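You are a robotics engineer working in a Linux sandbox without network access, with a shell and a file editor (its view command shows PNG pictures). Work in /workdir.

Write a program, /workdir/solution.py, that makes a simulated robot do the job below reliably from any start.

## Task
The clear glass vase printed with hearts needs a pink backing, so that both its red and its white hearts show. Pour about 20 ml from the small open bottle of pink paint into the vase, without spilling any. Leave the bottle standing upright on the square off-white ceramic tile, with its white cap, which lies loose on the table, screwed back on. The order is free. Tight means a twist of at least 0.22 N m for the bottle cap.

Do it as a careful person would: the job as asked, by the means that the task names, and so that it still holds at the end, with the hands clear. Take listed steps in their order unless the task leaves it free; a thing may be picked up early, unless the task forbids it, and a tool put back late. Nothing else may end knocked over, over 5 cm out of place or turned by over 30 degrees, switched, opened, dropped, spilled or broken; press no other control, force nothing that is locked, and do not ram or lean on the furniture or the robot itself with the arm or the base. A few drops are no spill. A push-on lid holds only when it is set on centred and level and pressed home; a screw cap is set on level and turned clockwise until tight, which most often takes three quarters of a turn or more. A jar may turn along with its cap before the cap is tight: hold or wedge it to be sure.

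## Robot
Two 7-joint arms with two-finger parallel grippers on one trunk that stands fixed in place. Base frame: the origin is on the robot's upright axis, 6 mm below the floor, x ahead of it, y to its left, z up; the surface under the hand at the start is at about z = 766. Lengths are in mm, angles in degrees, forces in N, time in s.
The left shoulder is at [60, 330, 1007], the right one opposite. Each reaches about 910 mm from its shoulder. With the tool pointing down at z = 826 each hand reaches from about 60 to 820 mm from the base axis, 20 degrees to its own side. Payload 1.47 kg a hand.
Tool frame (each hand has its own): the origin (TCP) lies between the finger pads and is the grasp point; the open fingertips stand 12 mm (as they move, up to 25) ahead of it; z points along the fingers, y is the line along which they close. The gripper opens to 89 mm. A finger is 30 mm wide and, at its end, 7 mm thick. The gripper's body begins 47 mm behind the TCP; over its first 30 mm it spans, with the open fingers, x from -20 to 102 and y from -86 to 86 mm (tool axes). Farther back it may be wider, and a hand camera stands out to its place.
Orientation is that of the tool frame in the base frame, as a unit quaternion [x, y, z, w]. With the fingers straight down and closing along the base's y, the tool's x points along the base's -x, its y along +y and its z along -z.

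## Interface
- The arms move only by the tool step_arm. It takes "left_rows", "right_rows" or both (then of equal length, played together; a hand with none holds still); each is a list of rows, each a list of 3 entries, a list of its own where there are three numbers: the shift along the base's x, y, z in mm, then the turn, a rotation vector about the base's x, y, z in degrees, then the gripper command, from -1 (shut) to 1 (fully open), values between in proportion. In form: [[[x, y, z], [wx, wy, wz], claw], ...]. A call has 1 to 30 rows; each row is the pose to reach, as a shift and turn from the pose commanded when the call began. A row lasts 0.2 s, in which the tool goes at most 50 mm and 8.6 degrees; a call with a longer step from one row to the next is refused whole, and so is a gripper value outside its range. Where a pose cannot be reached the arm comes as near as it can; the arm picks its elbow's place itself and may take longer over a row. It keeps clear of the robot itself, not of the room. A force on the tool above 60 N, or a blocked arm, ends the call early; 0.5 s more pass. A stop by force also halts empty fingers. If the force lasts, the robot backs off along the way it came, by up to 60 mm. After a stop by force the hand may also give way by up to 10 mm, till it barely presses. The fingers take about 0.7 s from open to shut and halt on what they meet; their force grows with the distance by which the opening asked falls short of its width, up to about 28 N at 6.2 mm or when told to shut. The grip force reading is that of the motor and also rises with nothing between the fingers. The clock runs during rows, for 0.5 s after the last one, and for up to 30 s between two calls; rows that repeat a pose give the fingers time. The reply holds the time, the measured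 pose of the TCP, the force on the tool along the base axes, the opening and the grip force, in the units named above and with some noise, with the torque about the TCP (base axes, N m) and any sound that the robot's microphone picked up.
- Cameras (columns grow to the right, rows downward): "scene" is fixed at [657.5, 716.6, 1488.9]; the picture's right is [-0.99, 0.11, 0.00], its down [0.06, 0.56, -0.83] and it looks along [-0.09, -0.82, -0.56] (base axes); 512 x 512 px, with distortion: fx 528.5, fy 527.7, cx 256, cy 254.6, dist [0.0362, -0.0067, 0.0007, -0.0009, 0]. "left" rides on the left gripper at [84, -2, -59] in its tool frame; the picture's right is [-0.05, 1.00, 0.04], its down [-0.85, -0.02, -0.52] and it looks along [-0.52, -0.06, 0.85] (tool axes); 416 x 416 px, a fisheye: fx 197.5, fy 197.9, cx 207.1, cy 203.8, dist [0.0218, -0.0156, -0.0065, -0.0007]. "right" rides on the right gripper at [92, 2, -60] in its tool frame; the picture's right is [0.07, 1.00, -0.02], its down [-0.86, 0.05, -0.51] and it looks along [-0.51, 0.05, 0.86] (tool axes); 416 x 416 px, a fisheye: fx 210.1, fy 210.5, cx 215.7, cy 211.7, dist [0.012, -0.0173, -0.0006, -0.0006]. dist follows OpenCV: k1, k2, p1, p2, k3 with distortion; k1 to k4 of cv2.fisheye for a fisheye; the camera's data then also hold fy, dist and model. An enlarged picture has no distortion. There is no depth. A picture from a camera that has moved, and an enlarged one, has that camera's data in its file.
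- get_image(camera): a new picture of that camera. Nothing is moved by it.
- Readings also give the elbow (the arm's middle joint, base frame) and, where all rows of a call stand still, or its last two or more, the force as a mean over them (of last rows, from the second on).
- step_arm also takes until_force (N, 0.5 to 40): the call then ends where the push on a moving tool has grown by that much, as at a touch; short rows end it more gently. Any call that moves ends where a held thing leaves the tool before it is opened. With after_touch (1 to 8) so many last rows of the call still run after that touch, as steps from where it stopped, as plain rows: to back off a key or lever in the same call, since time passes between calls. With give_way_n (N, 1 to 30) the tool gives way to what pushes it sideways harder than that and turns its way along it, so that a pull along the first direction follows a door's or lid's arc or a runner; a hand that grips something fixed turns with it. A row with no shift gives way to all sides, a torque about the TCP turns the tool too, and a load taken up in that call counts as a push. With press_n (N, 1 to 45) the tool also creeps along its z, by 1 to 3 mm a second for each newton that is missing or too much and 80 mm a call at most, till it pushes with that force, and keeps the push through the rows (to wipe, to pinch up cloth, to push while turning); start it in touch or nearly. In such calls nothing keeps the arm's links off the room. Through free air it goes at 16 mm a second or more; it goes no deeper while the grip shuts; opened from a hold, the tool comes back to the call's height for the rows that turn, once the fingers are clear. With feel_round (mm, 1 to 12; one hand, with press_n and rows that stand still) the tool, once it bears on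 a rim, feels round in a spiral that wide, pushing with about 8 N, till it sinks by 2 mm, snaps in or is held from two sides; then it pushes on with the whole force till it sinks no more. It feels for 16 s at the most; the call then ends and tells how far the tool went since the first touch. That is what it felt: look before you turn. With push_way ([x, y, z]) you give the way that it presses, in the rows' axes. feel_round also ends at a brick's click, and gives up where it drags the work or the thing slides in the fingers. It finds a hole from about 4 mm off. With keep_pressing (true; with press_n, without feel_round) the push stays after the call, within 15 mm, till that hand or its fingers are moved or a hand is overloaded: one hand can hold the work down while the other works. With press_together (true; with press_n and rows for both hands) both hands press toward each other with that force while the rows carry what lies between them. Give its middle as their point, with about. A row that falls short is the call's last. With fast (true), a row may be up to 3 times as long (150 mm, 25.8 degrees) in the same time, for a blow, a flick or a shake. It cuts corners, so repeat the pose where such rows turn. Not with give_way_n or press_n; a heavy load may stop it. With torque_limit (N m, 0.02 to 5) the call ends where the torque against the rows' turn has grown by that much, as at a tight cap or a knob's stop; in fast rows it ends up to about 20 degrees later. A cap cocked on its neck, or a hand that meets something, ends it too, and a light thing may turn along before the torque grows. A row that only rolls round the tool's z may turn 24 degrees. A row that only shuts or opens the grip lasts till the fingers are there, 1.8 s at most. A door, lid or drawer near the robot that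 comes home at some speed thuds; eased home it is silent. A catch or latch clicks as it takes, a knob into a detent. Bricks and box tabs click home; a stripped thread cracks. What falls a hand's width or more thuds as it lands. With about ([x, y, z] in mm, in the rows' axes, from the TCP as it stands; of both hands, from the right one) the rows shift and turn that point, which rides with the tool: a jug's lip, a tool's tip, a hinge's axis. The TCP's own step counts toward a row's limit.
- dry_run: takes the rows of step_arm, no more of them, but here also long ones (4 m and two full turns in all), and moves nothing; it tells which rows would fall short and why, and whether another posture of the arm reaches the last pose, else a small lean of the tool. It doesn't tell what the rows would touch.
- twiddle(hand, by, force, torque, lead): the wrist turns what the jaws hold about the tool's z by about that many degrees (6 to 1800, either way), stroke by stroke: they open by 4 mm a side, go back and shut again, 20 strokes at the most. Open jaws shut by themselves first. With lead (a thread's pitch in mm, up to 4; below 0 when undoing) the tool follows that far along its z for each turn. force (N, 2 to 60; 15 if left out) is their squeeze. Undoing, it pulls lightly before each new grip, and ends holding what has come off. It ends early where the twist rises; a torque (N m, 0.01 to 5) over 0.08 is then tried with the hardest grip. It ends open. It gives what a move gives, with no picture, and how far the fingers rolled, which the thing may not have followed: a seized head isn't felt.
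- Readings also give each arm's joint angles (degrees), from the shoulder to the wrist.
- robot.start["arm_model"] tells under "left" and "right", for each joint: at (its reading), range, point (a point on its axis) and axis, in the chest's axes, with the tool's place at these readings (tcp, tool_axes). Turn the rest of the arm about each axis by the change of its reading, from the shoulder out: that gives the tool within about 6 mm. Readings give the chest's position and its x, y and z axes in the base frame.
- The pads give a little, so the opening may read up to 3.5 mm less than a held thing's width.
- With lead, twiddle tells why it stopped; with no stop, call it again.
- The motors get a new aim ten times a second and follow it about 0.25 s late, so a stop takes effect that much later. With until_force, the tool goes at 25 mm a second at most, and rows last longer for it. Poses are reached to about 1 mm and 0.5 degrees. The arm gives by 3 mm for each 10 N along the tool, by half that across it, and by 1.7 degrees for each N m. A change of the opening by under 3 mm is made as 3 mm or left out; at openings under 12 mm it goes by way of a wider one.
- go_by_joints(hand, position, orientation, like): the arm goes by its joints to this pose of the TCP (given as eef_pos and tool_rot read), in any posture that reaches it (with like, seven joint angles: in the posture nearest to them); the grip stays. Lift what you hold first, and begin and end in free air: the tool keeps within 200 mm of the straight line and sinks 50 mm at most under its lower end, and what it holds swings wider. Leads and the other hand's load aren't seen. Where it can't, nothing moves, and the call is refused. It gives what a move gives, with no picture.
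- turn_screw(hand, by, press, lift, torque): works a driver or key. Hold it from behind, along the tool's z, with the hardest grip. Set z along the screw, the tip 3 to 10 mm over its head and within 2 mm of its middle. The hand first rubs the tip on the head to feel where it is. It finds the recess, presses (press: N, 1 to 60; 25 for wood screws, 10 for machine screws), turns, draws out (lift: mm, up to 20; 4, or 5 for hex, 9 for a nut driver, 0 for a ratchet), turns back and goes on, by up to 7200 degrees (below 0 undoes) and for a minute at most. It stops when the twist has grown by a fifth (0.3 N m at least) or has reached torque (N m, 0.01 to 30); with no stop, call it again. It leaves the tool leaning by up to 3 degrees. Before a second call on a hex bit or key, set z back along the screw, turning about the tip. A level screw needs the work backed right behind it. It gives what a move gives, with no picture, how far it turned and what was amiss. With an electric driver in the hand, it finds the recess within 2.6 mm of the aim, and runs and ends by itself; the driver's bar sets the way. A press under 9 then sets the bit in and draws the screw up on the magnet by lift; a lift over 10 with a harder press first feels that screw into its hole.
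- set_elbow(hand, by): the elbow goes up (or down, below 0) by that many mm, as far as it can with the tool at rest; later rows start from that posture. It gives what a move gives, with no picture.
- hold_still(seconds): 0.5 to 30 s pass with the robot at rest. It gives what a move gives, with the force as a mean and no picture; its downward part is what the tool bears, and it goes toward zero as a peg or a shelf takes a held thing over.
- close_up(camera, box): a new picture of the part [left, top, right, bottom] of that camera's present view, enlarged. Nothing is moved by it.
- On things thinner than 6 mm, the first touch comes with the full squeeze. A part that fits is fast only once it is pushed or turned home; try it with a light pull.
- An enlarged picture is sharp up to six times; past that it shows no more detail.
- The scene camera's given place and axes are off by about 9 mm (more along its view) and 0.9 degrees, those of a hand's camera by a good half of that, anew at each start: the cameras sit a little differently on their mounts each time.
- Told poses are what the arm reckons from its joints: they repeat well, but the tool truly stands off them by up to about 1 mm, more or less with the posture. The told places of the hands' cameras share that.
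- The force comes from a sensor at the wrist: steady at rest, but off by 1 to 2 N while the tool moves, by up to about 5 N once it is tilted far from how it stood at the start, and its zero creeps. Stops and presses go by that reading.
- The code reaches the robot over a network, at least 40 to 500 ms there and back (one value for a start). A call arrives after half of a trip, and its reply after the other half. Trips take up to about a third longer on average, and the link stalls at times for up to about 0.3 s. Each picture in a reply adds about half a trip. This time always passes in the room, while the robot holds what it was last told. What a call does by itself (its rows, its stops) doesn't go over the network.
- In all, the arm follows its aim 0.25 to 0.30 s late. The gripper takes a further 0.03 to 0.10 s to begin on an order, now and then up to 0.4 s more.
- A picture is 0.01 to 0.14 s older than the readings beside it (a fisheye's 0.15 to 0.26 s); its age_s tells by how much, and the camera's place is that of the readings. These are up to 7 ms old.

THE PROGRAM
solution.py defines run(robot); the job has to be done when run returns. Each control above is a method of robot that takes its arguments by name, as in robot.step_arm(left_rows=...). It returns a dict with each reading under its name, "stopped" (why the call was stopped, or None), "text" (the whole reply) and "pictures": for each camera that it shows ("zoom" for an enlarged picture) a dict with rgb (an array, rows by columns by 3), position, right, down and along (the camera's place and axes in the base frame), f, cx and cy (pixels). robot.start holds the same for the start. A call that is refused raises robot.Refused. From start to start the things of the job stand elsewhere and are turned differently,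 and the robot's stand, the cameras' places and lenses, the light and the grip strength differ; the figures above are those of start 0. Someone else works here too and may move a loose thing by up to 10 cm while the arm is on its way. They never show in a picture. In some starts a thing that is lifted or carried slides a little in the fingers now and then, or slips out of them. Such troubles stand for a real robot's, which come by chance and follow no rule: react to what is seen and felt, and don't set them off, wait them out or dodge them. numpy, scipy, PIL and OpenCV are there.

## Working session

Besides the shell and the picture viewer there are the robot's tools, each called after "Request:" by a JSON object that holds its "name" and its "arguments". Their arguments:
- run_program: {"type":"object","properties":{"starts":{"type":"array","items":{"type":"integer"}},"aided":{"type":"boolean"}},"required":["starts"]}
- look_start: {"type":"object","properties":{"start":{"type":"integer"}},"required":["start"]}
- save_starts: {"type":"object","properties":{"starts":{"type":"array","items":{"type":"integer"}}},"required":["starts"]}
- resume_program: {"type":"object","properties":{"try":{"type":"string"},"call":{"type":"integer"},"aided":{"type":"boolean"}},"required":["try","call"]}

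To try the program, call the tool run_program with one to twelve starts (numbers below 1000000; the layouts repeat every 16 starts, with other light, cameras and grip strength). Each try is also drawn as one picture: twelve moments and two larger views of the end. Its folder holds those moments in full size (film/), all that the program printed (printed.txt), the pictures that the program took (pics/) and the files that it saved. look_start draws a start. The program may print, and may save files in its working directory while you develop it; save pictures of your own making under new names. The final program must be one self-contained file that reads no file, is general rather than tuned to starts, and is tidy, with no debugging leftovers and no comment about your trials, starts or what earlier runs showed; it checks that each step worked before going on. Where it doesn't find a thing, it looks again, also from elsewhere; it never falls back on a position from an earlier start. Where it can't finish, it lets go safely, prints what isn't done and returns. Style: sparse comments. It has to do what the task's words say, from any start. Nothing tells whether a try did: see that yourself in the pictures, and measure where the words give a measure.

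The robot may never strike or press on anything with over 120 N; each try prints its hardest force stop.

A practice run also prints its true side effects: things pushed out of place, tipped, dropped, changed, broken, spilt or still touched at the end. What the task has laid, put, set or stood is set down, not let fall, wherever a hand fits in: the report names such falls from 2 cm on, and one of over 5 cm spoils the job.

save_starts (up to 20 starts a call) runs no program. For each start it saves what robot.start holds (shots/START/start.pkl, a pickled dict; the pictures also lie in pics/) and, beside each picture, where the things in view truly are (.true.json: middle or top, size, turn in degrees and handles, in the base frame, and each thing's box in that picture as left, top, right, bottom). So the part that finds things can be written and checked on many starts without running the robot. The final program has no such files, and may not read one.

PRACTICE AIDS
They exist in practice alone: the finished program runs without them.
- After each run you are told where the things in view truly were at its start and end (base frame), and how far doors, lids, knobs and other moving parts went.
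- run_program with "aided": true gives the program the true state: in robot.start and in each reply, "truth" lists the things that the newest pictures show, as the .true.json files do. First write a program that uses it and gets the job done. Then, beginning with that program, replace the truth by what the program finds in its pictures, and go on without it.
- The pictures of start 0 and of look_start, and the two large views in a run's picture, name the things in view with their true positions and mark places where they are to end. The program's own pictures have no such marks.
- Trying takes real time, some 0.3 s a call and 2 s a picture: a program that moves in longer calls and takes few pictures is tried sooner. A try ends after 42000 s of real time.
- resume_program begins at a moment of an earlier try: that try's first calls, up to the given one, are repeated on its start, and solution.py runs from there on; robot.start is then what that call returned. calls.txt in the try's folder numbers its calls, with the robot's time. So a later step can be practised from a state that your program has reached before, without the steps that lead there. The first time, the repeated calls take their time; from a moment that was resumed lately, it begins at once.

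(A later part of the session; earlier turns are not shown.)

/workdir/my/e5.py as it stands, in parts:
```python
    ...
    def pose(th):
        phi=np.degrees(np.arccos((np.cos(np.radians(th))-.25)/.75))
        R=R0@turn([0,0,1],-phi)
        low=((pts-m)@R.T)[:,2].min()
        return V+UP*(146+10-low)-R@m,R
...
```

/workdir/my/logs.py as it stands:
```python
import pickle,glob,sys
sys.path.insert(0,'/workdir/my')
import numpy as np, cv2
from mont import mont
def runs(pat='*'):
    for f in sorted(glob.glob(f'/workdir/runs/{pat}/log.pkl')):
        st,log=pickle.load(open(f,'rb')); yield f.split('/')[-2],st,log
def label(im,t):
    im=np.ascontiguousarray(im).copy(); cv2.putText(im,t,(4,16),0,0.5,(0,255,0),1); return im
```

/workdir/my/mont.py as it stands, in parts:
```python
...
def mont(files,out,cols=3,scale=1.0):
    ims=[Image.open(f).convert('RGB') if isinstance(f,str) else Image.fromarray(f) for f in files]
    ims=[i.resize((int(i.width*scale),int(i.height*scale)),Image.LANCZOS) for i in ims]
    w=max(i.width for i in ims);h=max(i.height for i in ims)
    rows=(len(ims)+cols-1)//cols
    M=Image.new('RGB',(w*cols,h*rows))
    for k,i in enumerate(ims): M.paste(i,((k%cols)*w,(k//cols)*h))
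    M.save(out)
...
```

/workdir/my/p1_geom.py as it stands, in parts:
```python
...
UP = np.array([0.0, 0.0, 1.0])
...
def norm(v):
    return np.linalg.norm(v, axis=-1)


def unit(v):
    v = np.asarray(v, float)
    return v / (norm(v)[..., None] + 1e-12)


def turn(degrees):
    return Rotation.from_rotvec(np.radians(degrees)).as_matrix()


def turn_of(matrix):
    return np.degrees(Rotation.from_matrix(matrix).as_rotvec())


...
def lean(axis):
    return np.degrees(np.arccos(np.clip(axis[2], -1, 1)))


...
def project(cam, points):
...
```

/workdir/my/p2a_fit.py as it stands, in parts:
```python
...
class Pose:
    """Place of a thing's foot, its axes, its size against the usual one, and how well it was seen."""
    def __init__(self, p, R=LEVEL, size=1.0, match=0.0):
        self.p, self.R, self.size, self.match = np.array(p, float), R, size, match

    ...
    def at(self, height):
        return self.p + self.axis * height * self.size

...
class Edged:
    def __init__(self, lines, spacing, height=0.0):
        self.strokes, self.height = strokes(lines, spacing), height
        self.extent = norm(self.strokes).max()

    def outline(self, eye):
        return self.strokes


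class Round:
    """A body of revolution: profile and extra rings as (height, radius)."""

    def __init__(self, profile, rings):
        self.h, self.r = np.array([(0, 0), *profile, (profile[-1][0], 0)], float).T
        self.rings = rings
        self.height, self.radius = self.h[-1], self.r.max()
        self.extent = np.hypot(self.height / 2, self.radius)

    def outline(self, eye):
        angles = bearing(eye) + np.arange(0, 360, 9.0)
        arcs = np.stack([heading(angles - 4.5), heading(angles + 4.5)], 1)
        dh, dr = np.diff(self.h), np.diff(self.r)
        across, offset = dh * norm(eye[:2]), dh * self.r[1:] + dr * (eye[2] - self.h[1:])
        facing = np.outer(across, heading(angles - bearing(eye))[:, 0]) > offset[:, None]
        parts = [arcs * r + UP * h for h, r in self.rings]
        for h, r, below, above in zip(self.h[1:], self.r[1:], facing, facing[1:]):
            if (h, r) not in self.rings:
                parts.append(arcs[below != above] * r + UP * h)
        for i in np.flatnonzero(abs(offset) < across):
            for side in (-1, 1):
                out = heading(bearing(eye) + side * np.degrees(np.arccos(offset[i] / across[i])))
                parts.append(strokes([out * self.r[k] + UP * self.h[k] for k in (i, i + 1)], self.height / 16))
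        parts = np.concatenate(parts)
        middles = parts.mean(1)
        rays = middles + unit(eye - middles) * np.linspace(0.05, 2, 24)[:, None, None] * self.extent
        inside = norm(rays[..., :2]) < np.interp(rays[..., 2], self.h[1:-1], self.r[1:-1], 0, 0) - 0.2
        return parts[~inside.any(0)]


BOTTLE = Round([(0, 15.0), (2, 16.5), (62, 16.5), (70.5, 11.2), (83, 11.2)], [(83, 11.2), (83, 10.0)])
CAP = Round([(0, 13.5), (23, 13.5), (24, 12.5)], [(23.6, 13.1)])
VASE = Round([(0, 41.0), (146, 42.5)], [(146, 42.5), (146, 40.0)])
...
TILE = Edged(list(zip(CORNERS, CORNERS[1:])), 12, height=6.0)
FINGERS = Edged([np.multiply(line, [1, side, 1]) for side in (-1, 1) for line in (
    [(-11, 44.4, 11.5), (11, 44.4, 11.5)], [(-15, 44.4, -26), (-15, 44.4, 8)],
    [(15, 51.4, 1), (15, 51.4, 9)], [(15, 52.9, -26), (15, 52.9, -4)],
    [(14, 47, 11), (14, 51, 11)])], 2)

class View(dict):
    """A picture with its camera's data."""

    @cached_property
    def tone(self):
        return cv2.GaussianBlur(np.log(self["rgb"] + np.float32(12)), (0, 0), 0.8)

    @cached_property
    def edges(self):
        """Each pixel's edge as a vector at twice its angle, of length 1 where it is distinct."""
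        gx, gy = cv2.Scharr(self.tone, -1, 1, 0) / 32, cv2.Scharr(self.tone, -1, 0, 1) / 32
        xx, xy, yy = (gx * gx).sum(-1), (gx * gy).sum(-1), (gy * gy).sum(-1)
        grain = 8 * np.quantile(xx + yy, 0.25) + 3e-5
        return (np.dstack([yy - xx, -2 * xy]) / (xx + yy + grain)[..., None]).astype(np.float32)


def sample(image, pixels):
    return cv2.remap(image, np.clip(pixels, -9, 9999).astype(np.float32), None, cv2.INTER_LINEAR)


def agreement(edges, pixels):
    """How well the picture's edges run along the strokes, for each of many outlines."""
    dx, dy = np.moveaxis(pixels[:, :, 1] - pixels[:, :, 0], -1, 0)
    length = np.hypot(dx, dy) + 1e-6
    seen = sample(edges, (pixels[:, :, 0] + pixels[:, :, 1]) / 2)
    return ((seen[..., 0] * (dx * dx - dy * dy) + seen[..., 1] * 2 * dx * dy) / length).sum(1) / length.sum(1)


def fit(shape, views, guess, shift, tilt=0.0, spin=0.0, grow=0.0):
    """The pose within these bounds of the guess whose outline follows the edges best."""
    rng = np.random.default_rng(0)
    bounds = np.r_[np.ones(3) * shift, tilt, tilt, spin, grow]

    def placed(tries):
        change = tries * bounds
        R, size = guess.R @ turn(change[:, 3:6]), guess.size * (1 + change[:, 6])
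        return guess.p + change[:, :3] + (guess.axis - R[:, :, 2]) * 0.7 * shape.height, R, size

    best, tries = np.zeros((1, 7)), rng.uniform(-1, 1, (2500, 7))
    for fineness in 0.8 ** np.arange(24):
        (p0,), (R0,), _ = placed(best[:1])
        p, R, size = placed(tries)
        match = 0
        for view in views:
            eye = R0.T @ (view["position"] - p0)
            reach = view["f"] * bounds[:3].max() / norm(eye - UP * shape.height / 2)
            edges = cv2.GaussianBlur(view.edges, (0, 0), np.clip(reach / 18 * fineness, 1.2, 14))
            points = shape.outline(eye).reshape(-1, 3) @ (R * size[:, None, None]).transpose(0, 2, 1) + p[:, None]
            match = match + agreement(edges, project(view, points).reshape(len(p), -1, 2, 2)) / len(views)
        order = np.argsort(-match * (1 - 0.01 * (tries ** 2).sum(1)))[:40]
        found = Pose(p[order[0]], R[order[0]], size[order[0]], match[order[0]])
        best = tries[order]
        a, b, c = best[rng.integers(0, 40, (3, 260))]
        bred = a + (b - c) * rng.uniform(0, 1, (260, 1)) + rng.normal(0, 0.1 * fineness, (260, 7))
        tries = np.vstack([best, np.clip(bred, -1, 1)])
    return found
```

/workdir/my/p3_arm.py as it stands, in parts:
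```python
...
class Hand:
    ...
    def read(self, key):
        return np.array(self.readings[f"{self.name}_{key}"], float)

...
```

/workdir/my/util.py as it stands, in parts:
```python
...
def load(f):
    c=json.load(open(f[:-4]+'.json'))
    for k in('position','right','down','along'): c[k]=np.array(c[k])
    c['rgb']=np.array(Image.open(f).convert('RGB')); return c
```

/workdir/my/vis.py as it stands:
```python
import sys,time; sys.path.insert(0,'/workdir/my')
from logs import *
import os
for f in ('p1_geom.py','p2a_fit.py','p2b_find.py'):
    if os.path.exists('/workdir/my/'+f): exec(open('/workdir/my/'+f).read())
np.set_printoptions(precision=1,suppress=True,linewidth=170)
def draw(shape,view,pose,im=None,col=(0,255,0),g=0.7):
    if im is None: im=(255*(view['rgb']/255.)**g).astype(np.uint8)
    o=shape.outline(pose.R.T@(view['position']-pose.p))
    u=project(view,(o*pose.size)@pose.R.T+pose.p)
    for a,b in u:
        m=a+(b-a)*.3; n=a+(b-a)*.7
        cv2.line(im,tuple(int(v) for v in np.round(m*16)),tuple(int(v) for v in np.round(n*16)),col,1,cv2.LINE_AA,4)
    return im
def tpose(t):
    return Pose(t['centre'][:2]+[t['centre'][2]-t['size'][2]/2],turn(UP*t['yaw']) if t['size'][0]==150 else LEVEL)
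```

View /workdir/my/a.png

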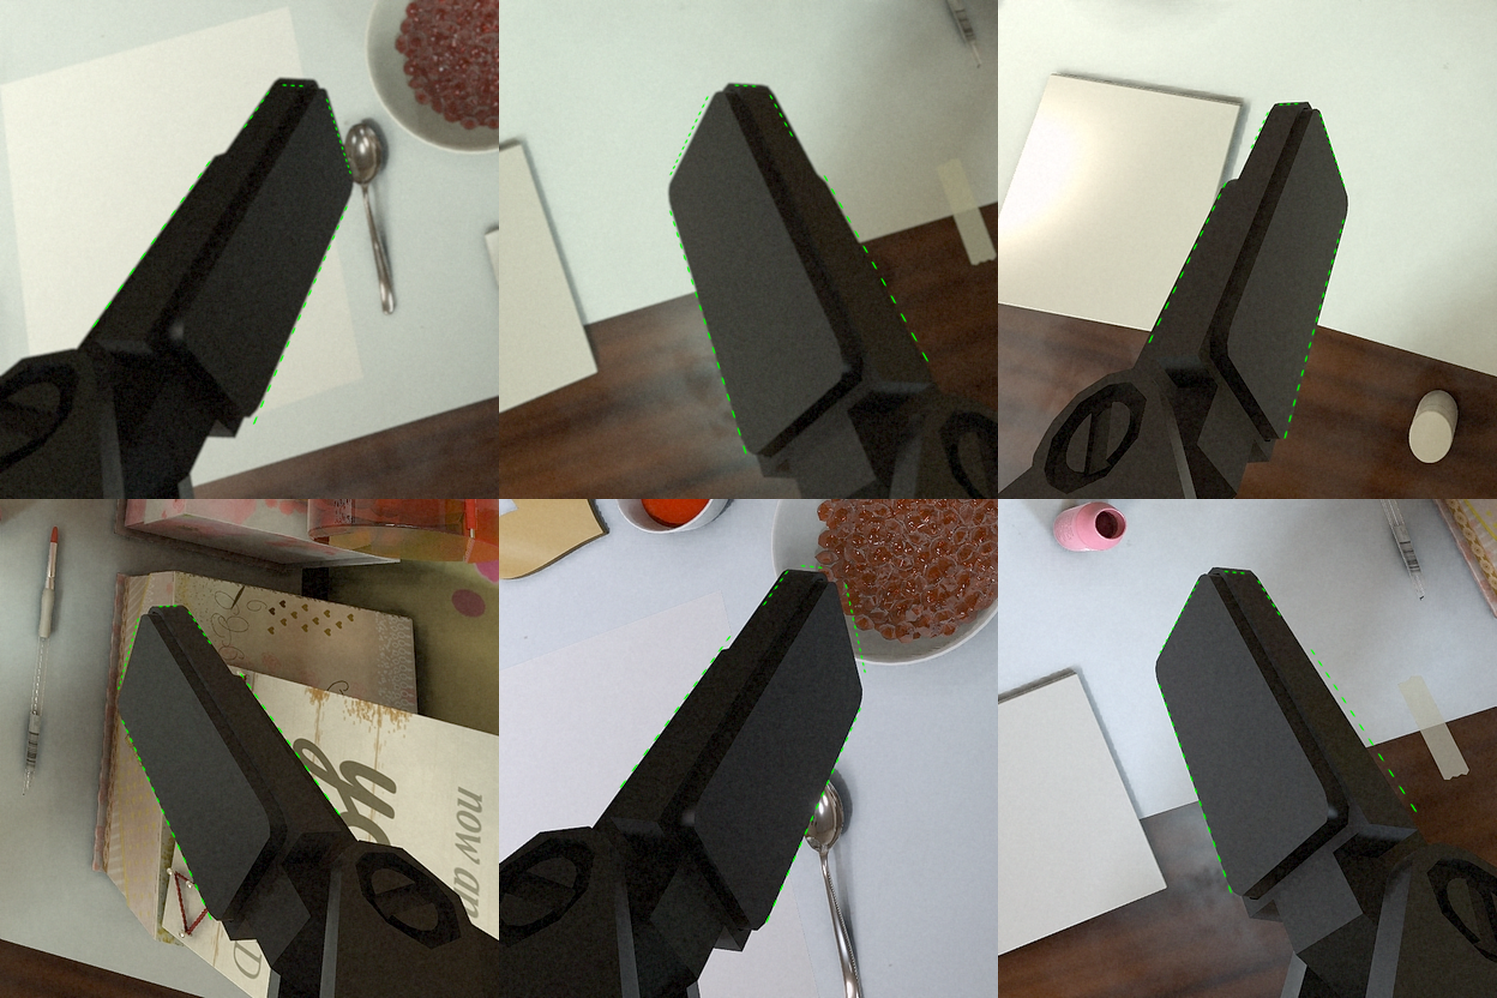

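```bash
cd /workdir/my && python - <<'EOF'
import re
s=open('p2a_fit.py').read()
s=s.replace("""        return (np.dstack([yy - xx, -2 * xy]) / (xx + yy + grain)[..., None]).astype(np.float32)""",
"""        return np.dstack([yy - xx, -2 * xy]) / (cv2.dilate(xx + yy, None) + float(grain))[..., None]""")
open('p2a_fit.py','w').write(s)
EOF
cat > t2.py <<'EOF'
from vis import *
cams=[]
for n,st,log in runs():
    for h in('left','right'):
        es=[e for e in log if e['tag']=='finger' and e['cam']==h]
        if not es: continue
        p,R,g=es[0]['hands'][h]; vs=[View(e['pic']) for e in es]
        f=fit(FINGERS,vs,Pose(p,R),16); f=fit(FINGERS,vs,f,4,1.8,1.8)
        cams.append([n,h,vs,p,R,np.r_[R.T@(f.p-p),turn_of(R.T@f.R)]])
def lines(m):
    zt,xf,yo,yo2,zt2,yp,xn=m
    return [[(-11,yp,zt),(11,yp,zt)],[(-xf,yp,-25),(-xf,yp,8)],[(xn,yo,1),(xn,yo,8)],[(xn,yo2,-25),(xn,yo2,-4)],[(13,47,zt2),(13,50.5,zt2)]]
def pts(m,side):
    L=np.array(lines(m))*[1,side,1]; P=[];T=[]
    for (a,b),k in zip(L,(10,18,6,16,4)):
        P+=list(np.linspace(a,b,k)); T+=[unit(b-a)]*k
    return np.array(P),np.array(T)
m0=np.array([11.5,15,51.4,52.9,11.5,44.4,15]); m=m0.copy()
def proj(c,x,m,i):
    P,T=pts(m,2*i-1); R=c[4]@turn(x[3:]); p=c[3]+c[4]@x[:3]
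    u=project(c[2][i],P@R.T+p); d=unit(project(c[2][i],(P+T)@R.T+p)-u)
    return u,d@[[0,1],[-1,0]]
for w in(9,6,4,3):
    obs=[]
    for c in cams:
        for i in(0,1):
            u,nn=proj(c,c[5],m,i); s=np.arange(-w,w+.1,.25)
            g=cv2.GaussianBlur(c[2][i]['rgb'].astype(np.float32),(0,0),.8)
            pr=sample(g,u[:,None]+nn[:,None]*(s[:,None]+.7))-sample(g,u[:,None]+nn[:,None]*(s[:,None]-.7))
            e=norm(pr); k=e.argmax(1); obs.append((u+nn*s[k][:,None],nn,e.max(1)>12))
    def res(v):
        m=v[:7]; X=v[7:].reshape(-1,6); r=[(m-m0)/[.5,.3,1,1,1,.1,.3]*1]
        for j,c in enumerate(cams):
            for i in(0,1):
                t,nn,ok=obs[2*j+i]; r.append(((proj(c,X[j],m,i)[0]-t)*nn).sum(1)*ok)
            r.append(X[j]/[5,5,5,.5,.5,.5]*.7)
        return np.concatenate(r)
    from scipy.sparse import lil_matrix
    S=lil_matrix((7+114*len(cams),7+6*len(cams)));S[:,:7]=1
    for j in range(len(cams)): S[7+114*j:7+114*j+114,7+6*j:13+6*j]=1
    r=least_squares(res,np.r_[m,np.ravel([c[5] for c in cams])],loss='soft_l1',f_scale=.7,jac_sparsity=S,max_nfev=25,x_scale='jac')
    m=r.x[:7]
    for c,x in zip(cams,r.x[7:].reshape(-1,6)): c[5]=x
    print(np.round(m,2).tolist(),np.median(abs(r.fun)))
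np.set_printoptions(precision=2)
for c in cams: print(c[0],c[1],c[5])
X=np.array([c[5] for c in cams]); print(X.mean(0),X.std(0))
pickle.dump({(c[0],c[1]):c[5] for c in cams},open('mounts.pkl','wb'))
EOF
time python t2.py
```

```text
[11.55, 15.05, 55.54, 56.76, 12.88, 44.35, 9.21] 0.25408795483321306
[11.39, 15.05, 55.55, 56.82, 12.72, 44.37, 9.27] 0.22884951092794895
[11.39, 15.04, 55.64, 56.91, 12.72, 44.37, 9.16] 0.23625377491319727
[11.4, 15.04, 55.74, 57.01, 12.73, 44.37, 9.03] 0.23695548003565803
010_start100 left [  9.66   0.96 -12.64  -0.45   0.28   0.23]
010_start100 right [-3.93 -1.42 -5.32 -0.38 -1.29 -0.24]
010_start105 left [ 7.59  2.95 -7.03  0.15  0.36 -0.89]
010_start105 right [-0.79 -4.97  2.46  0.64  0.06  0.12]
011_start101 left [-9.38 -1.81 12.16  0.27 -1.27  0.11]
011_start101 right [-2.2  -5.1  -0.41 -0.34 -1.03  0.16]
011_start102 left [ 1.35 -2.79  3.37  0.05 -0.32  0.06]
011_start102 right [-4.12 -4.88  1.43  0.39 -0.67  0.47]
011_start103 left [ 4.62 -2.31  6.73  0.41 -0.32  0.76]
011_start103 right [-2.39  4.77  4.12 -0.27 -0.82 -0.74]
011_start104 left [-1.21  1.73  2.31  0.17 -0.64 -0.27]
011_start104 right [ 1.88 -2.82 -7.26  0.12  0.24 -0.39]
011_start96 left [-3.35 -0.02 12.45  0.15 -0.44 -0.03]
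011_start96 right [-1.38  6.72  3.3  -0.92 -0.07 -0.51]
011_start97 left [-5.52  1.87  7.19 -0.16 -0.26  0.17]
011_start97 right [13.12 -2.01 -5.32  0.68  0.76  0.24]
011_start98 left [ 8.75 -1.31 -8.95 -0.29  0.34 -0.02]
011_start98 right [-0.87  3.84  2.56 -0.65 -0.48  0.42]
011_start99 left [ 2.03 -0.18  3.13  0.1   0.09 -0.05]
011_start99 right [ 3.35  2.91 -3.38 -0.4  -0.74 -0.32]
[ 0.86 -0.19  0.55 -0.04 -0.31 -0.04] [5.5  3.26 6.61 0.41 0.55 0.4 ]
real	0m21.954s
user	0m18.536s
sys	0m0.981s
```

```bash
cd /workdir/my && python - <<'EOF'
s=open('p2a_fit.py').read()
a=s.index('    [(-11, 44.4'); b=s.index('class View')
s=s[:a]+"""    [(-11, 44.4, 11.4), (11, 44.4, 11.4)], [(-15, 44.4, -25), (-15, 44.4, 8)],
    [(9.1, 55.7, 1), (9.1, 55.7, 8)], [(9.1, 56.95, -25), (9.1, 56.95, -4)],
    [(13, 47, 12.7), (13, 50.5, 12.7)])], 2)


"""+s[b:]
open('p2a_fit.py','w').write(s)
EOF
cat >> vis.py <<'EOF'
MOUNTS=pickle.load(open('/workdir/my/mounts.pkl','rb'))
def view(n,e):
    v=View(e['pic'])
    if (n,e['cam']) in MOUNTS:
        x=MOUNTS[n,e['cam']]; p,R,_=e['hands'][e['cam']]
        D=R@turn(x[3:]).T@R.T
        v['position']=p+D@(v['position']-p-R@x[:3])
        for k in('right','down','along'): v[k]=D@v[k]
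    return v
EOF
cat > t1.py <<'EOF'
from vis import *
np.set_printoptions(precision=2)
for n,st,log in runs():
    for h in('left','right'):
        es=[e for e in log if e['tag']=='finger' and e['cam']==h]
        p,R,g=es[0]['hands'][h]; vs=[View(e['pic']) for e in es]
        t=time.time(); f=fit(FINGERS,vs,Pose(p,R),20); f=fit(FINGERS,vs,f,4,2,2)
        print(n,h,np.r_[R.T@(f.p-p),turn_of(R.T@f.R)]-MOUNTS[n,h],round(f.match*2,2),round(time.time()-t,2))
EOF
python t1.py
cat > t3.py <<'EOF'
from vis import *
tag,cam,name=sys.argv[1:4]; shape={'b':BOTTLE,'c':CAP,'v':VASE,'t':TILE}[name]
N={'b':'paint bottle','c':'bottle cap','v':'heart print vase','t':'ceramic tile'}[name]
kw=eval('dict(%s)'%sys.argv[4]); ims=[]; rng=np.random.default_rng(1); E=[]
for n,st,log in runs(sys.argv[5] if len(sys.argv)>5 else '*'):
    for e in log:
        if e['tag']==tag and e['cam']==cam and e['truth'][N]:
            v=view(n,e); T=tpose(e['truth'][N]); g=Pose(T.p+rng.uniform(-.6,.6,3)*kw['shift']*(cam!='scene'))
            t=time.time(); f=fit(shape,[v],g,**kw); E.append(f.at(shape.height/2)-T.at(shape.height/2))
            print(n,E[-1],'tilt %.1f'%lean(f.axis),e['truth'][N]['tilt'],'size %.3f match %.2f t %.2f'%(f.size,f.match,time.time()-t)); ims.append(draw(shape,v,f))
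print(np.mean(E,0),np.std(E,0))
mont(ims[:8],'a.png',4,416/ims[0].shape[0])
EOF
python t3.py s0 scene b 'shift=[45,45,0],grow=0.06'
```

```text
010_start100 left [-26.95 -10.84  17.15   0.92   0.32   1.62] 0.31 0.59
010_start100 right [ 0.04  0.   -0.07  0.03  0.24  0.  ] 0.4 0.63
010_start105 left [-0.07  0.09  0.01  0.15 -0.2   0.19] 0.42 0.6
010_start105 right [-0.06 -0.    0.08  0.03  0.07  0.  ] 0.51 0.97
011_start101 left [ 0.02 -0.01  0.03  0.09  0.42  0.07] 0.47 0.73
011_start101 right [-0.07 -0.    0.03 -0.02 -0.05 -0.03] 0.5 0.69
011_start102 left [-0.07  0.02 -0.01  0.09  0.08  0.1 ] 0.51 0.53
011_start102 right [ 0.01 -0.03 -0.03 -0.05  0.08 -0.07] 0.45 0.64
011_start103 left [-0.04  0.01  0.01  0.04  0.22  0.09] 0.48 0.48
011_start103 right [-0.01 -0.   -0.05  0.11  0.27  0.01] 0.48 0.5
011_start104 left [-0.01  0.11 -0.12  0.19  0.22  0.31] 0.53 0.43
011_start104 right [-0.   -0.07  0.11 -0.05  0.37 -0.16] 0.56 0.45
011_start96 left [-0.1  -0.03  0.07 -0.04 -0.04 -0.07] 0.46 0.44
011_start96 right [-0.02  0.07  0.07  0.2  -0.04  0.23] 0.44 0.51
011_start97 left [-0.02 -0.03  0.01 -0.02  0.07 -0.07] 0.46 0.44
011_start97 right [-0.08 -0.04 -0.04 -0.04 -0.05 -0.08] 0.54 0.4
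011_start98 left [-0.11  0.07 -0.    0.22 -0.19  0.2 ] 0.53 0.4
011_start98 right [-0.05 -0.01 -0.09  0.12  0.06  0.03] 0.55 0.42
011_start99 left [-0.07 -0.02 -0.16  0.04  0.01 -0.  ] 0.54 0.41
011_start99 right [-0.13  0.04  0.12  0.2  -0.1   0.09] 0.47 0.42
010_start100 [10.2  6.  -0.9] tilt 0.0 0 size 0.978 match 0.35 t 0.27
010_start105 [-16.5 -15.4  -0.2] tilt 0.0 0 size 0.994 match 0.40 t 0.23
011_start101 [ 1.2 -8.9 -1.1] tilt 0.0 0 size 0.973 match 0.38 t 0.39
011_start102 [-30.    4.1  -1.2] tilt 0.0 0 size 0.972 match 0.32 t 0.26
011_start103 [-4.2  3.9  0.1] tilt 0.0 0 size 1.003 match 0.38 t 0.20
011_start104 [-16.8   8.   -0.2] tilt 0.0 0 size 0.994 match 0.35 t 0.21
011_start96 [12.3 14.2 -1.2] tilt 0.0 0 size 0.971 match 0.38 t 0.21
011_start97 [-11.9  -3.4  -0.2] tilt 0.0 0 size 0.996 match 0.35 t 0.25
011_start98 [ 2.2 -3.1 -1.4] tilt 0.0 0 size 0.967 match 0.36 t 0.30
011_start99 [ 9.3 -4.4 -0.4] tilt 0.0 0 size 0.990 match 0.35 t 0.24
[-4.4  0.1 -0.7] [13.3  8.3  0.5]
```

View /workdir/my/a.png

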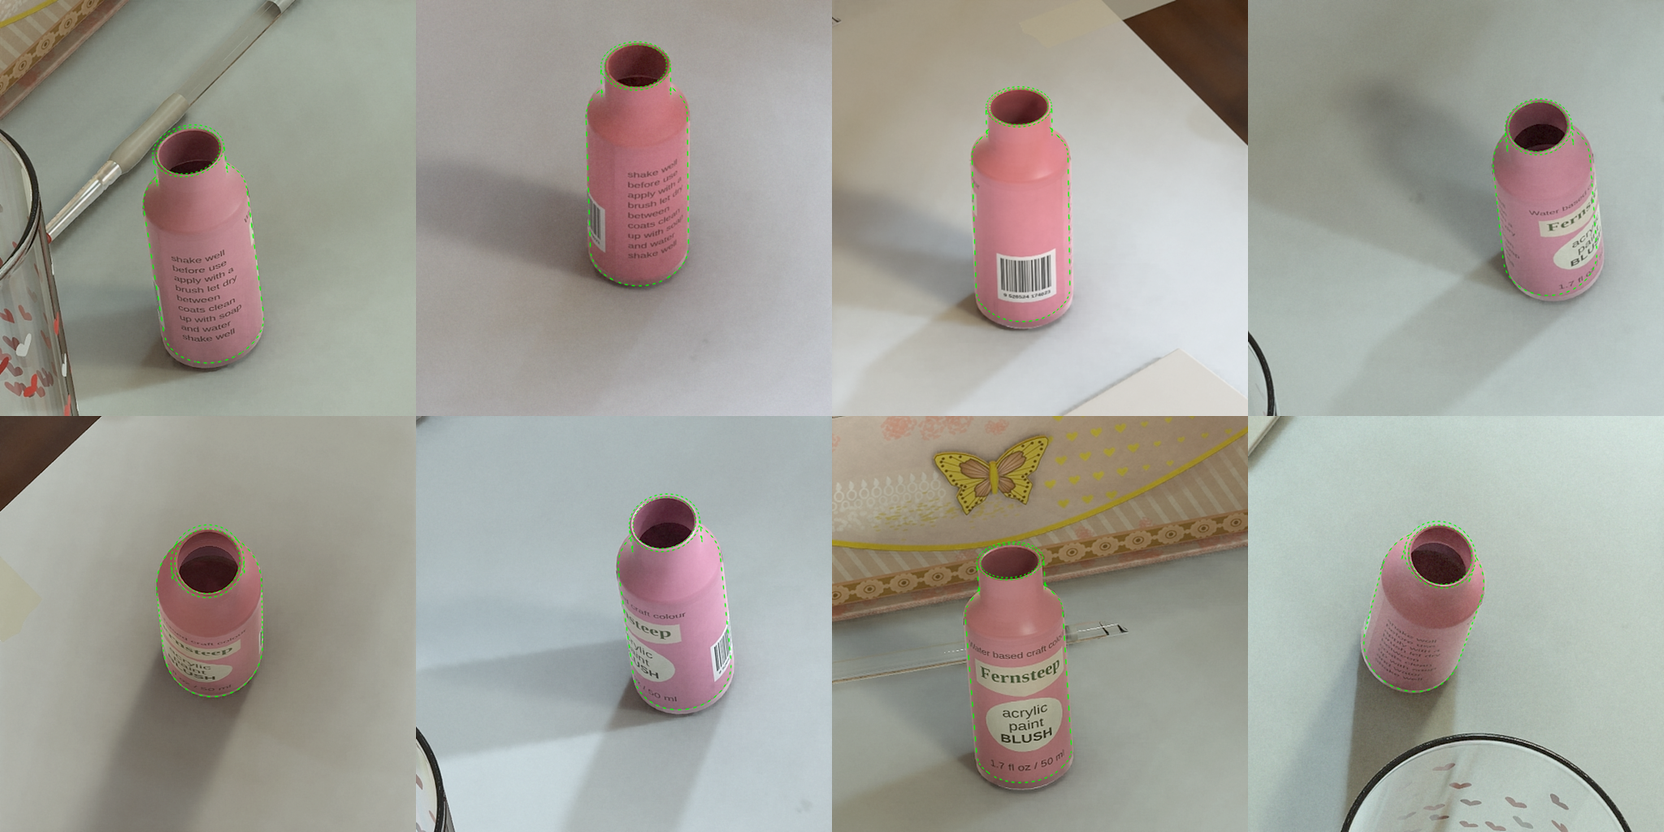

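```bash
cd /workdir/my && cat > t4.py <<'EOF'
from vis import *
# rectified side view of the bottle, to read its profile
ims=[]
for n,st,log in runs('011_start9[678]'):
    e=[e for e in log if e['tag']=='l_held'][0]; v=view(n,e); T=tpose(e['truth']['paint bottle'])
    f=fit(BOTTLE,[v],T,4,3); print(f.at(41.5)-T.at(41.5),lean(f.axis),f.match)
    ims.append(draw(BOTTLE,v,f))
for n,st,log in runs('011_start9[678]'):
    e=[e for e in log if e['tag']=='b_low'][0]; v=view(n,e); T=tpose(e['truth']['paint bottle'])
    f=fit(BOTTLE,[v],T,[3,3,0]); print(f.at(41.5)-T.at(41.5),lean(f.axis),f.match)
    ims.append(draw(BOTTLE,v,f))
mont(ims,'a.png',3,1.4)
EOF
python t4.py
```

```text
[ 0.4 -1.1 -0.6] 0.8949229469184562 0.30259311136200157
[-0.5 -0.6 -1.1] 1.740999752260135 0.2794708229556657
[ 2.1 -2.7 -1.1] 2.9000140042250813 0.3053775247660376
[ 0.2 -1.1  0. ] 0.0 0.34310831604429326
[ 0.8 -1.3  0. ] 0.0 0.39715013287445705
[ 1.  -0.8  0. ] 0.0 0.3520617247545386
```

View /workdir/my/a.png

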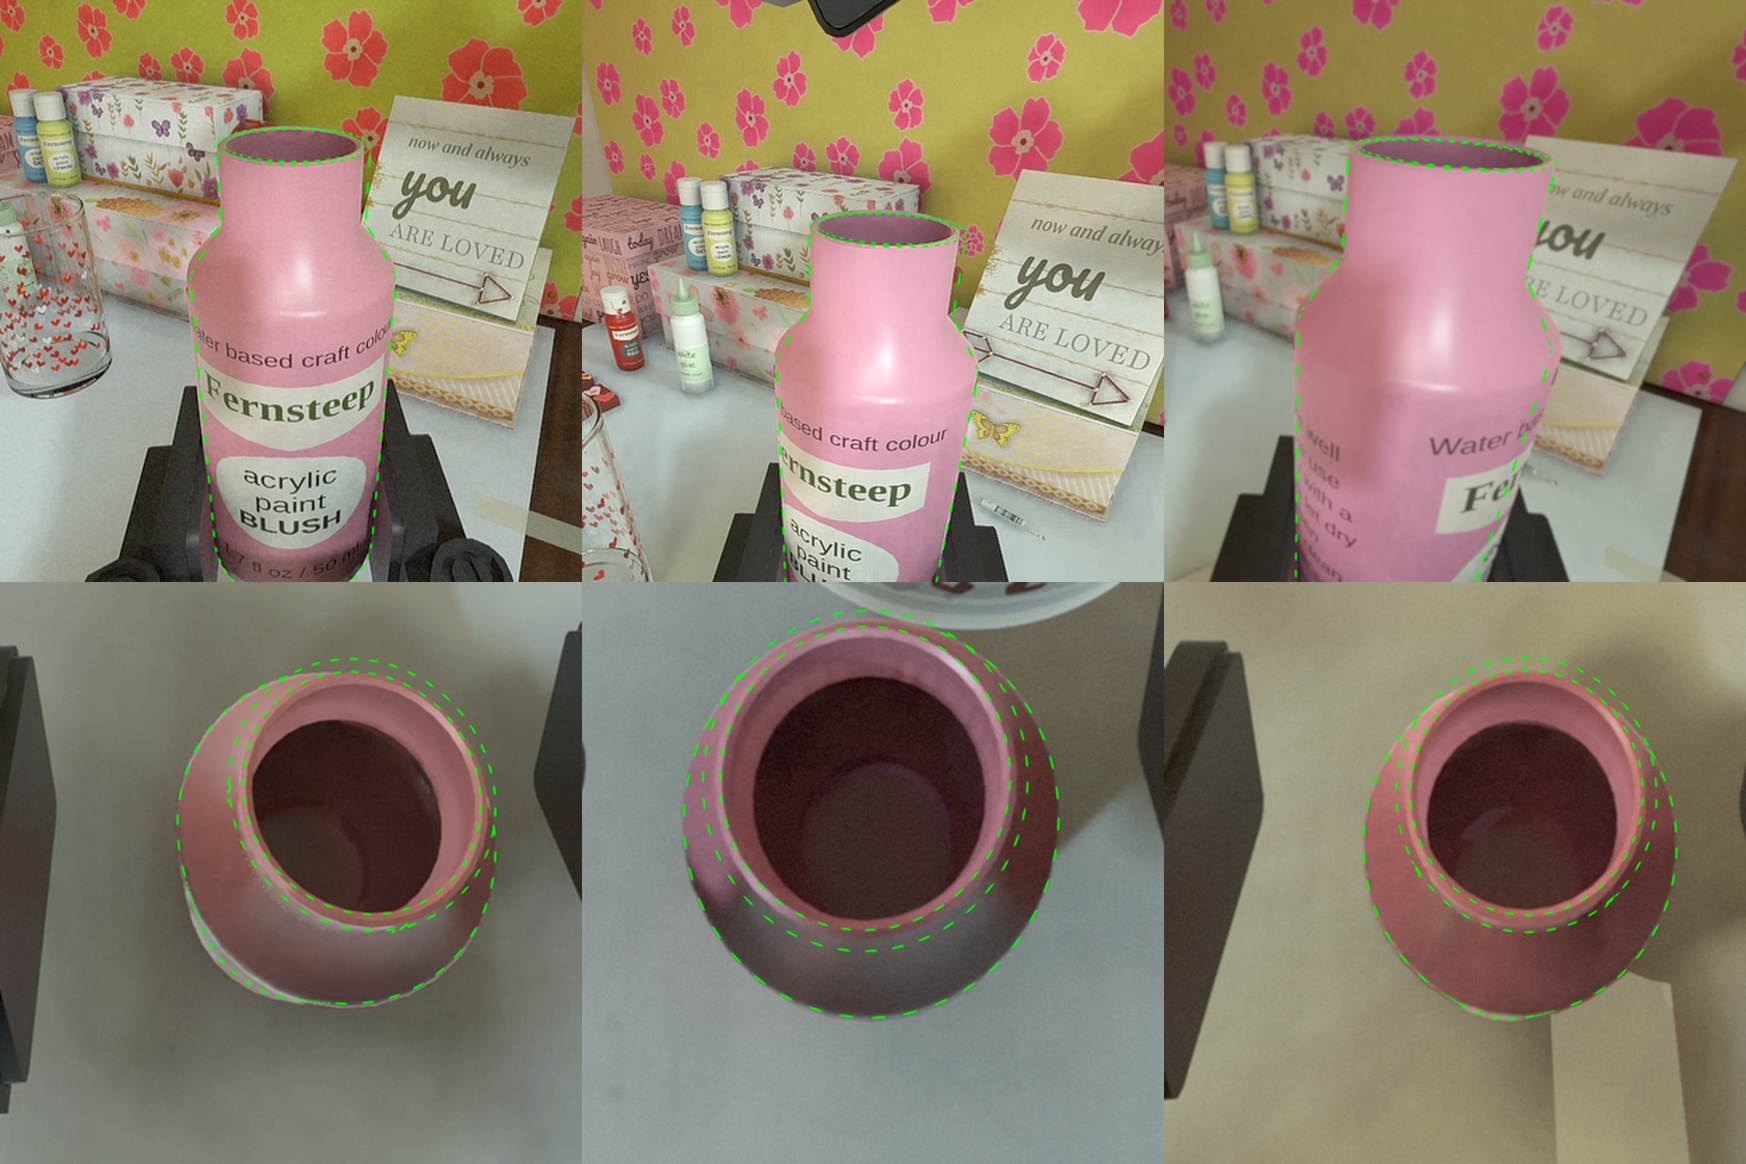

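```bash
cd /workdir/my && python - <<'EOF'
s=open('p2a_fit.py').read()
s=s.replace('''    def __init__(self, profile, rings):
''','''    def __init__(self, profile, rings, bore=0.0):
''').replace("        self.rings = rings\n","        self.rings, self.bore = rings, bore\n")
s=s.replace("""        return parts[~inside.any(0)]
""","""        at_top = middles + (eye - middles) * (self.height - middles[:, 2:]) / (eye[2] - middles[:, 2:] + 1e-9)
        return parts[~inside.any(0) | (norm(at_top[:, :2]) < self.bore) & (middles[:, 2] > 0.8 * self.height)]
""")
open('p2a_fit.py','w').write(s)
EOF
cat > t5.py <<'EOF'
from vis import *
from scipy.sparse import lil_matrix
kind=sys.argv[1]
if kind=='b':
    N='paint bottle'; tags=('b_mid','b_low','b_held','l_held','mouth','b_high_z')
    m0=np.array([16.5,62,70.5,10.4,9.5,70.5,83.]); sd=np.array([.3,2,2,1,1,2,.4])
    make=lambda m:Round([(0,15.5),(1.5,m[0]),(m[1],m[0]),(m[2],m[3]),(m[6],m[3])],[(m[6],m[3]),(m[6],m[4]),(m[5],m[4])],m[4])
else:
    N='bottle cap'; tags=('c_high_z','c_mid','c_held')
    m0=np.array([13.5,23,12.5,24.]); sd=np.array([.3,1,1,.4])
    make=lambda m:Round([(0,m[0]),(m[1],m[0]),(m[3],m[2])],[(m[3],m[2])])
V=[]
for n,st,log in runs():
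    seen=set()
    for e in log:
        if e['tag'] in tags and e['tag'] not in seen:
            seen.add(e['tag']); v=view(n,e); T=tpose(e['truth'][N]); held=e['tag'] in('b_held','l_held','mouth','c_held')
            f=fit(make(m0),[v],T,[3,3,2],2.5*held); V.append([n,e['tag'],v,T,held,np.r_[f.p-T.p,turn_of(f.R)[:2]]])
m=m0.copy()
for w in(5,3,2,2):
    obs=[]
    for n,tag,v,T,held,x in V:
        R=turn(np.r_[x[3:],0]); p=T.p+x[:3]; eye=R.T@(v['position']-p); o=make(m).outline(eye); J=[]
        for k in range(len(m)):
            o1=make(m+np.eye(len(m))[k]*1e-6).outline(eye); J.append((o1-o).mean(1)/1e-6 if o1.shape==o.shape else o.mean(1)*0)
        uu=project(v,o@R.T+p); u=uu.mean(1); nn=unit(uu[:,1]-uu[:,0])@[[0,1],[-1,0]]; s=np.arange(-w,w+.1,.25)
        pr=sample(v.tone,u[:,None]+nn[:,None]*(s[:,None]+.7))-sample(v.tone,u[:,None]+nn[:,None]*(s[:,None]-.7))
        e=norm(pr); k=e.argmax(1); ok=(e.max(1)>.05)&(k>0)&(k<len(s)-1)&(u.min(1)>8)&(u.max(1)<408)
        obs.append((o.mean(1),np.array(J),u+nn*s[k][:,None],nn,ok))
    def res(z):
        X=z[len(m):].reshape(-1,5); r=[(z[:len(m)]-m0)/sd*3]
        for (n,tag,v,T,held,_),x,(o,J,t,nn,ok) in zip(V,X,obs):
            R=turn(np.r_[x[3:],0]); P=o+np.tensordot(z[:len(m)]-m,J,1)
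            r.append(((project(v,P@R.T+T.p+x[:3])-t)*nn).sum(1)*ok); c=x[:3]+(R[:,2]-UP)*m0[-1]/2
            r.append(np.r_[c/1.0*1.5,x[3:]/(2 if held else .3)*1.5])
        return np.concatenate(r)
    S=lil_matrix((len(res(np.r_[m,np.zeros(5*len(V))])),len(m)+5*len(V))); S[:,:len(m)]=1; a=len(m)
    for j,o in enumerate(obs): b=a+len(o[0])+5; S[a:b,len(m)+5*j:len(m)+5*j+5]=1; a=b
    r=least_squares(res,np.r_[m,np.ravel([c[5] for c in V])],loss='soft_l1',f_scale=.7,jac_sparsity=S,max_nfev=15,x_scale='jac')
    m=r.x[:len(m)]
    for c,x in zip(V,r.x[len(m):].reshape(-1,5)): c[5]=x
    print(np.round(m,2).tolist(),np.median(abs(r.fun[r.fun!=0])))
np.set_printoptions(precision=2)
for t in tags:
    X=np.array([c[5] for c in V if c[1]==t]); print(t,X.mean(0),X.std(0))
EOF
python t5.py b & python t5.py c > o.txt; wait; cat o.txt
```

```text
[16.37, 62.78, 70.91, 10.25, 9.38, 70.14, 82.92] 0.8118741323111331
[16.42, 62.75, 70.76, 10.34, 9.41, 69.93, 82.66] 0.6464381558623122
[16.47, 62.53, 70.48, 10.43, 9.44, 69.72, 82.48] 0.44692795549975933
[16.47, 62.48, 70.44, 10.48, 9.43, 69.72, 82.44] 0.37741652077724086
b_mid [ 0.82 -0.19 -0.33  0.26 -0.17] [0.62 1.24 0.68 0.69 0.28]
b_low [ 1.03 -0.46 -0.24  0.27 -0.52] [0.45 0.39 0.42 0.37 0.31]
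b_held [ 1.14 -0.04 -0.23  0.19 -0.59] [0.39 0.47 0.52 0.33 0.39]
l_held [ 0.11  0.29  0.24  0.39 -0.41] [0.76 0.63 0.47 0.63 0.61]
mouth [ 2.02  0.78  0.87  0.69 -1.  ] [0.48 0.77 0.28 0.35 0.37]
b_high_z [ 1.5   0.22 -0.24 -0.03 -0.17] [1.19 1.53 0.41 0.45 0.28]
[13.63, 23.02, 13.05, 23.93] 0.47319317901970087
[13.65, 22.74, 13.12, 23.85] 0.45456907637700883
[13.67, 22.49, 13.1, 23.81] 0.3957118656690281
[13.68, 22.36, 13.09, 23.76] 0.33558601484606965
c_high_z [ 1.35  0.95  0.86 -0.19  0.06] [0.52 1.41 0.61 0.24 0.05]
c_mid [-0.19 -0.19 -0.71  0.38 -0.46] [0.41 0.58 0.25 0.4  0.29]
c_held [-0.85 -0.49 -1.1   0.46 -0.76] [0.45 0.43 0.51 0.31 0.63]
```

```bash
cd /workdir/my && python - <<'EOF'
s=open('p2a_fit.py').read()
a=s.index('BOTTLE = '); b=s.index('VASE = ')
s=s[:a]+"""BOTTLE = Round([(0, 15.5), (1.5, 16.5), (62.5, 16.5), (70.5, 10.5), (82.5, 10.5)],
               [(82.5, 10.5), (82.5, 9.45), (69.7, 9.45)], bore=9.45)
CAP = Round([(0, 13.7), (22.4, 13.7), (23.8, 13.1)], [(23.8, 13.1)])
"""+s[b:]
a=s.index('    [(-11, 44.4'); b=s.index('class View')
s=s[:a]+"""    [(-11, 44.4, 10.3), (11, 44.4, 10.3)], [(-14.7, 44.4, -26), (-14.7, 44.4, 7)],
    [(9.4, 55.7, 0), (9.4, 55.7, 7)], [(9.4, 56.95, -26), (9.4, 56.95, -5)],
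    [(13.3, 47, 11.6), (13.3, 50.5, 11.6)])], 2)


"""+s[b:]
a=s.index('def fit(')
s=s[:a]+'''def fit(shape, views, guess, shift, tilt=0.0, spin=0.0, grow=0.0, attempts=3):
    """The pose within these bounds of the guess whose outline follows the edges best."""
    bounds = np.r_[np.ones(3) * shift, tilt, tilt, spin, grow]

    def placed(tries):
        change = tries * bounds
        R, size = guess.R @ turn(change[:, 3:6]), guess.size * (1 + change[:, 6])
        return guess.p + change[:, :3] + (guess.axis - R[:, :, 2]) * 0.8 * shape.height, R, size

    def evolve(seed):
        rng = np.random.default_rng(seed)
        best, tries = np.zeros((1, 7)), rng.uniform(-1, 1, (3000, 7))
        tries[:600] *= rng.uniform(0, 0.5, (600, 1))
        for fineness in 0.82 ** np.arange(26):
            (p0,), (R0,), _ = placed(best[:1])
            p, R, size = placed(tries)
            match = 0
            for view in views:
                eye = R0.T @ (view["position"] - p0)
                reach = view["f"] * bounds[:3].max() / norm(eye - UP * shape.height / 2)
                blur = np.clip(reach * fineness / (10, 20, 40)[seed % 3], 1.2, 14)
                points = shape.outline(eye).reshape(-1, 3) @ (R * size[:, None, None]).transpose(0, 2, 1)
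                pixels = project(view, points + p[:, None]).reshape(len(p), -1, 2, 2)
                match = match + agreement(cv2.GaussianBlur(view.edges, (0, 0), blur), pixels) / len(views)
            order = np.argsort(-match * (1 - 0.01 * (tries ** 2).sum(1)))[:40]
            best = tries[order]
            a, b, c = best[rng.integers(0, 40, (3, 260))]
            bred = a + (b - c) * rng.uniform(0, 1, (260, 1)) ** 2 + rng.normal(0, 0.1 * fineness, (260, 7))
            tries = np.vstack([best, np.clip(bred, -1, 1)])
        return Pose(p[order[0]], R[order[0]], size[order[0]], match[order[0]])

    return max(map(evolve, range(attempts)), key=lambda pose: pose.match)
'''
open('p2a_fit.py','w').write(s)
EOF
cat > t1.py <<'EOF'
from vis import *
np.set_printoptions(precision=2)
for n,st,log in runs(sys.argv[1] if len(sys.argv)>1 else '*'):
    for h in('left','right'):
        es=[e for e in log if e['tag']=='finger' and e['cam']==h][:2]
        p,R,g=es[0]['hands'][h]; vs=[View(e['pic']) for e in es]
        t=time.time(); f0=fit(FINGERS,vs,Pose(p,R),22); f=fit(FINGERS,vs,f0,4,2,2)
        x=np.r_[R.T@(f.p-p),turn_of(R.T@f.R)]
        print(n,h,x-MOUNTS.get((n,h),0),round(f0.match*2,2),round(f.match*2,2),round(time.time()-t,2)); MOUNTS[n,h]=x
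pickle.dump(MOUNTS,open('mounts.pkl','wb'))
EOF
python t1.py; python t3.py b_high_z right b 'shift=[30,30,15]'; python t3.py b_mid right b 'shift=[10,10,12]'; python t3.py b_held right b 'shift=[10,10,12],tilt=12' '011_start9*'
```

```text
010_start100 left [-0.31  0.09  1.06  0.14  0.12  0.17] 0.44 0.51 1.59
010_start100 right [-0.32  0.01  1.06  0.06  0.11  0.02] 0.38 0.39 1.55
010_start105 left [-0.41  0.1   1.18  0.2  -0.41  0.23] 0.37 0.42 1.4
010_start105 right [-0.4  -0.05  1.28 -0.03  0.04 -0.08] 0.45 0.51 1.42
011_start101 left [-0.34 -0.01  1.12  0.05  0.21  0.05] 0.46 0.48 1.59
011_start101 right [-0.38  0.    1.06  0.02 -0.02  0.  ] 0.44 0.5 1.49
011_start102 left [-0.39  0.01  1.04  0.05  0.06  0.05] 0.51 0.51 1.69
011_start102 right [-0.26 -0.05  0.98 -0.08  0.22 -0.1 ] 0.44 0.45 1.88
011_start103 left [-0.38 -0.04  1.07 -0.01  0.01 -0.  ] 0.46 0.48 2.11
011_start103 right [-0.27  0.02  0.98  0.14  0.4   0.05] 0.46 0.48 2.03
011_start104 left [-0.32  0.07  0.98  0.18  0.21  0.25] 0.51 0.53 1.43
011_start104 right [-0.31 -0.01  1.19  0.04  0.27 -0.05] 0.54 0.56 1.44
011_start96 left [-0.41 -0.05  1.1  -0.07 -0.09 -0.13] 0.45 0.46 1.43
011_start96 right [-0.33  0.1   1.06  0.23 -0.02  0.26] 0.4 0.44 1.66
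011_start97 left [-0.32  0.02  1.05  0.02  0.1   0.03] 0.45 0.46 1.55
011_start97 right [-0.37 -0.09  1.15 -0.03 -0.02 -0.12] 0.46 0.55 1.87
011_start98 left [-0.37  0.07  1.04  0.22 -0.1   0.2 ] 0.52 0.54 1.72
011_start98 right [-0.37 -0.03  0.95  0.1  -0.01 -0.03] 0.48 0.54 1.91
011_start99 left [-0.42 -0.    1.04  0.06 -0.06  0.05] 0.53 0.54 1.84
011_start99 right [-0.4   0.06  1.14  0.22 -0.02  0.13] 0.45 0.47 2.2
010_start100 [1.7 0.7 1.6] tilt 0.0 0 size 1.000 match 0.41 t 0.73
011_start101 [ 1.8 -0.6  1.2] tilt 0.0 0 size 1.000 match 0.47 t 0.85
011_start102 [-0.3 -1.4 -0.2] tilt 0.0 0 size 1.000 match 0.49 t 0.74
011_start103 [-0.3  1.1  0.7] tilt 0.0 0 size 1.000 match 0.46 t 0.62
011_start104 [-1.4  1.2 -0.3] tilt 0.0 0 size 1.000 match 0.54 t 0.69
011_start96 [0.6 0.7 2.2] tilt 0.0 0 size 1.000 match 0.45 t 0.72
011_start97 [-0.7 -1.  -0.4] tilt 0.0 0 size 1.000 match 0.50 t 0.60
011_start98 [ 0.3 -0.2 -0.3] tilt 0.0 0 size 1.000 match 0.47 t 0.73
011_start99 [0.9 0.3 0.8] tilt 0.0 0 size 1.000 match 0.52 t 0.72
[0.3 0.1 0.6] [1.  0.9 0.9]
010_start100 [-0.1  0.2  0. ] tilt 0.0 0 size 1.000 match 0.40 t 0.79
011_start101 [0.5 0.  1.2] tilt 0.0 0 size 1.000 match 0.47 t 0.68
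011_start102 [-0.2 -1.  -1. ] tilt 0.0 0 size 1.000 match 0.49 t 0.68
011_start103 [-0.3 -0.9 -0.4] tilt 0.0 0 size 1.000 match 0.46 t 0.70
011_start104 [-1.2 -0.  -1.1] tilt 0.0 0 size 1.000 match 0.56 t 0.58
011_start96 [-0.5 -1.2 -0.4] tilt 0.0 0 size 1.000 match 0.45 t 0.73
011_start97 [-0.3 -1.5  0.6] tilt 0.0 0 size 1.000 match 0.47 t 0.76
011_start98 [ 0.2 -0.8 -0.4] tilt 0.0 0 size 1.000 match 0.51 t 0.91
011_start99 [ 0.2 -0.3  0.4] tilt 0.0 0 size 1.000 match 0.49 t 1.17
[-0.2 -0.6 -0.1] [0.5 0.6 0.7]
011_start96 [-0.1 -0.   1.3] tilt 1.1 0 size 1.000 match 0.43 t 0.90
011_start96 [-0.3 -0.6  1.5] tilt 0.8 0 size 1.000 match 0.45 t 0.81
011_start96 [-0.3 -0.4  0.6] tilt 0.8 0 size 1.000 match 0.44 t 0.89
011_start96 [-0.3 -0.4  1. ] tilt 1.2 0 size 1.000 match 0.46 t 0.91
011_start97 [-0.1 -1.  -0.1] tilt 0.3 0 size 1.000 match 0.44 t 0.81
011_start97 [-0.7 -0.7 -0.1] tilt 0.4 0 size 1.000 match 0.48 t 0.95
011_start97 [-0.1 -1.6 -0.3] tilt 0.4 0 size 1.000 match 0.47 t 0.74
011_start97 [-0.2 -0.5  0.9] tilt 0.6 1 size 1.000 match 0.47 t 0.88
011_start98 [ 0.5 -0.4 -0. ] tilt 0.4 0 size 1.000 match 0.44 t 1.28
011_start98 [ 0.8 -0.6 -0.1] tilt 0.3 0 size 1.000 match 0.50 t 0.93
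011_start98 [ 0.5 -0.2  0.3] tilt 0.1 1 size 1.000 match 0.44 t 0.94
011_start98 [ 0.7 -0.9  0.2] tilt 2.3 2 size 1.000 match 0.46 t 0.72
011_start99 [0.  0.2 0.3] tilt 0.6 0 size 1.000 match 0.42 t 1.13
011_start99 [-0.5 -0.1  0.5] tilt 0.7 0 size 1.000 match 0.46 t 0.83
011_start99 [-0.2 -0.9  0.7] tilt 1.2 1 size 1.000 match 0.47 t 0.81
011_start99 [-0.6 -0.8  0.7] tilt 1.5 1 size 1.000 match 0.44 t 0.92
[-0.1 -0.6  0.5] [0.4 0.4 0.5]
```

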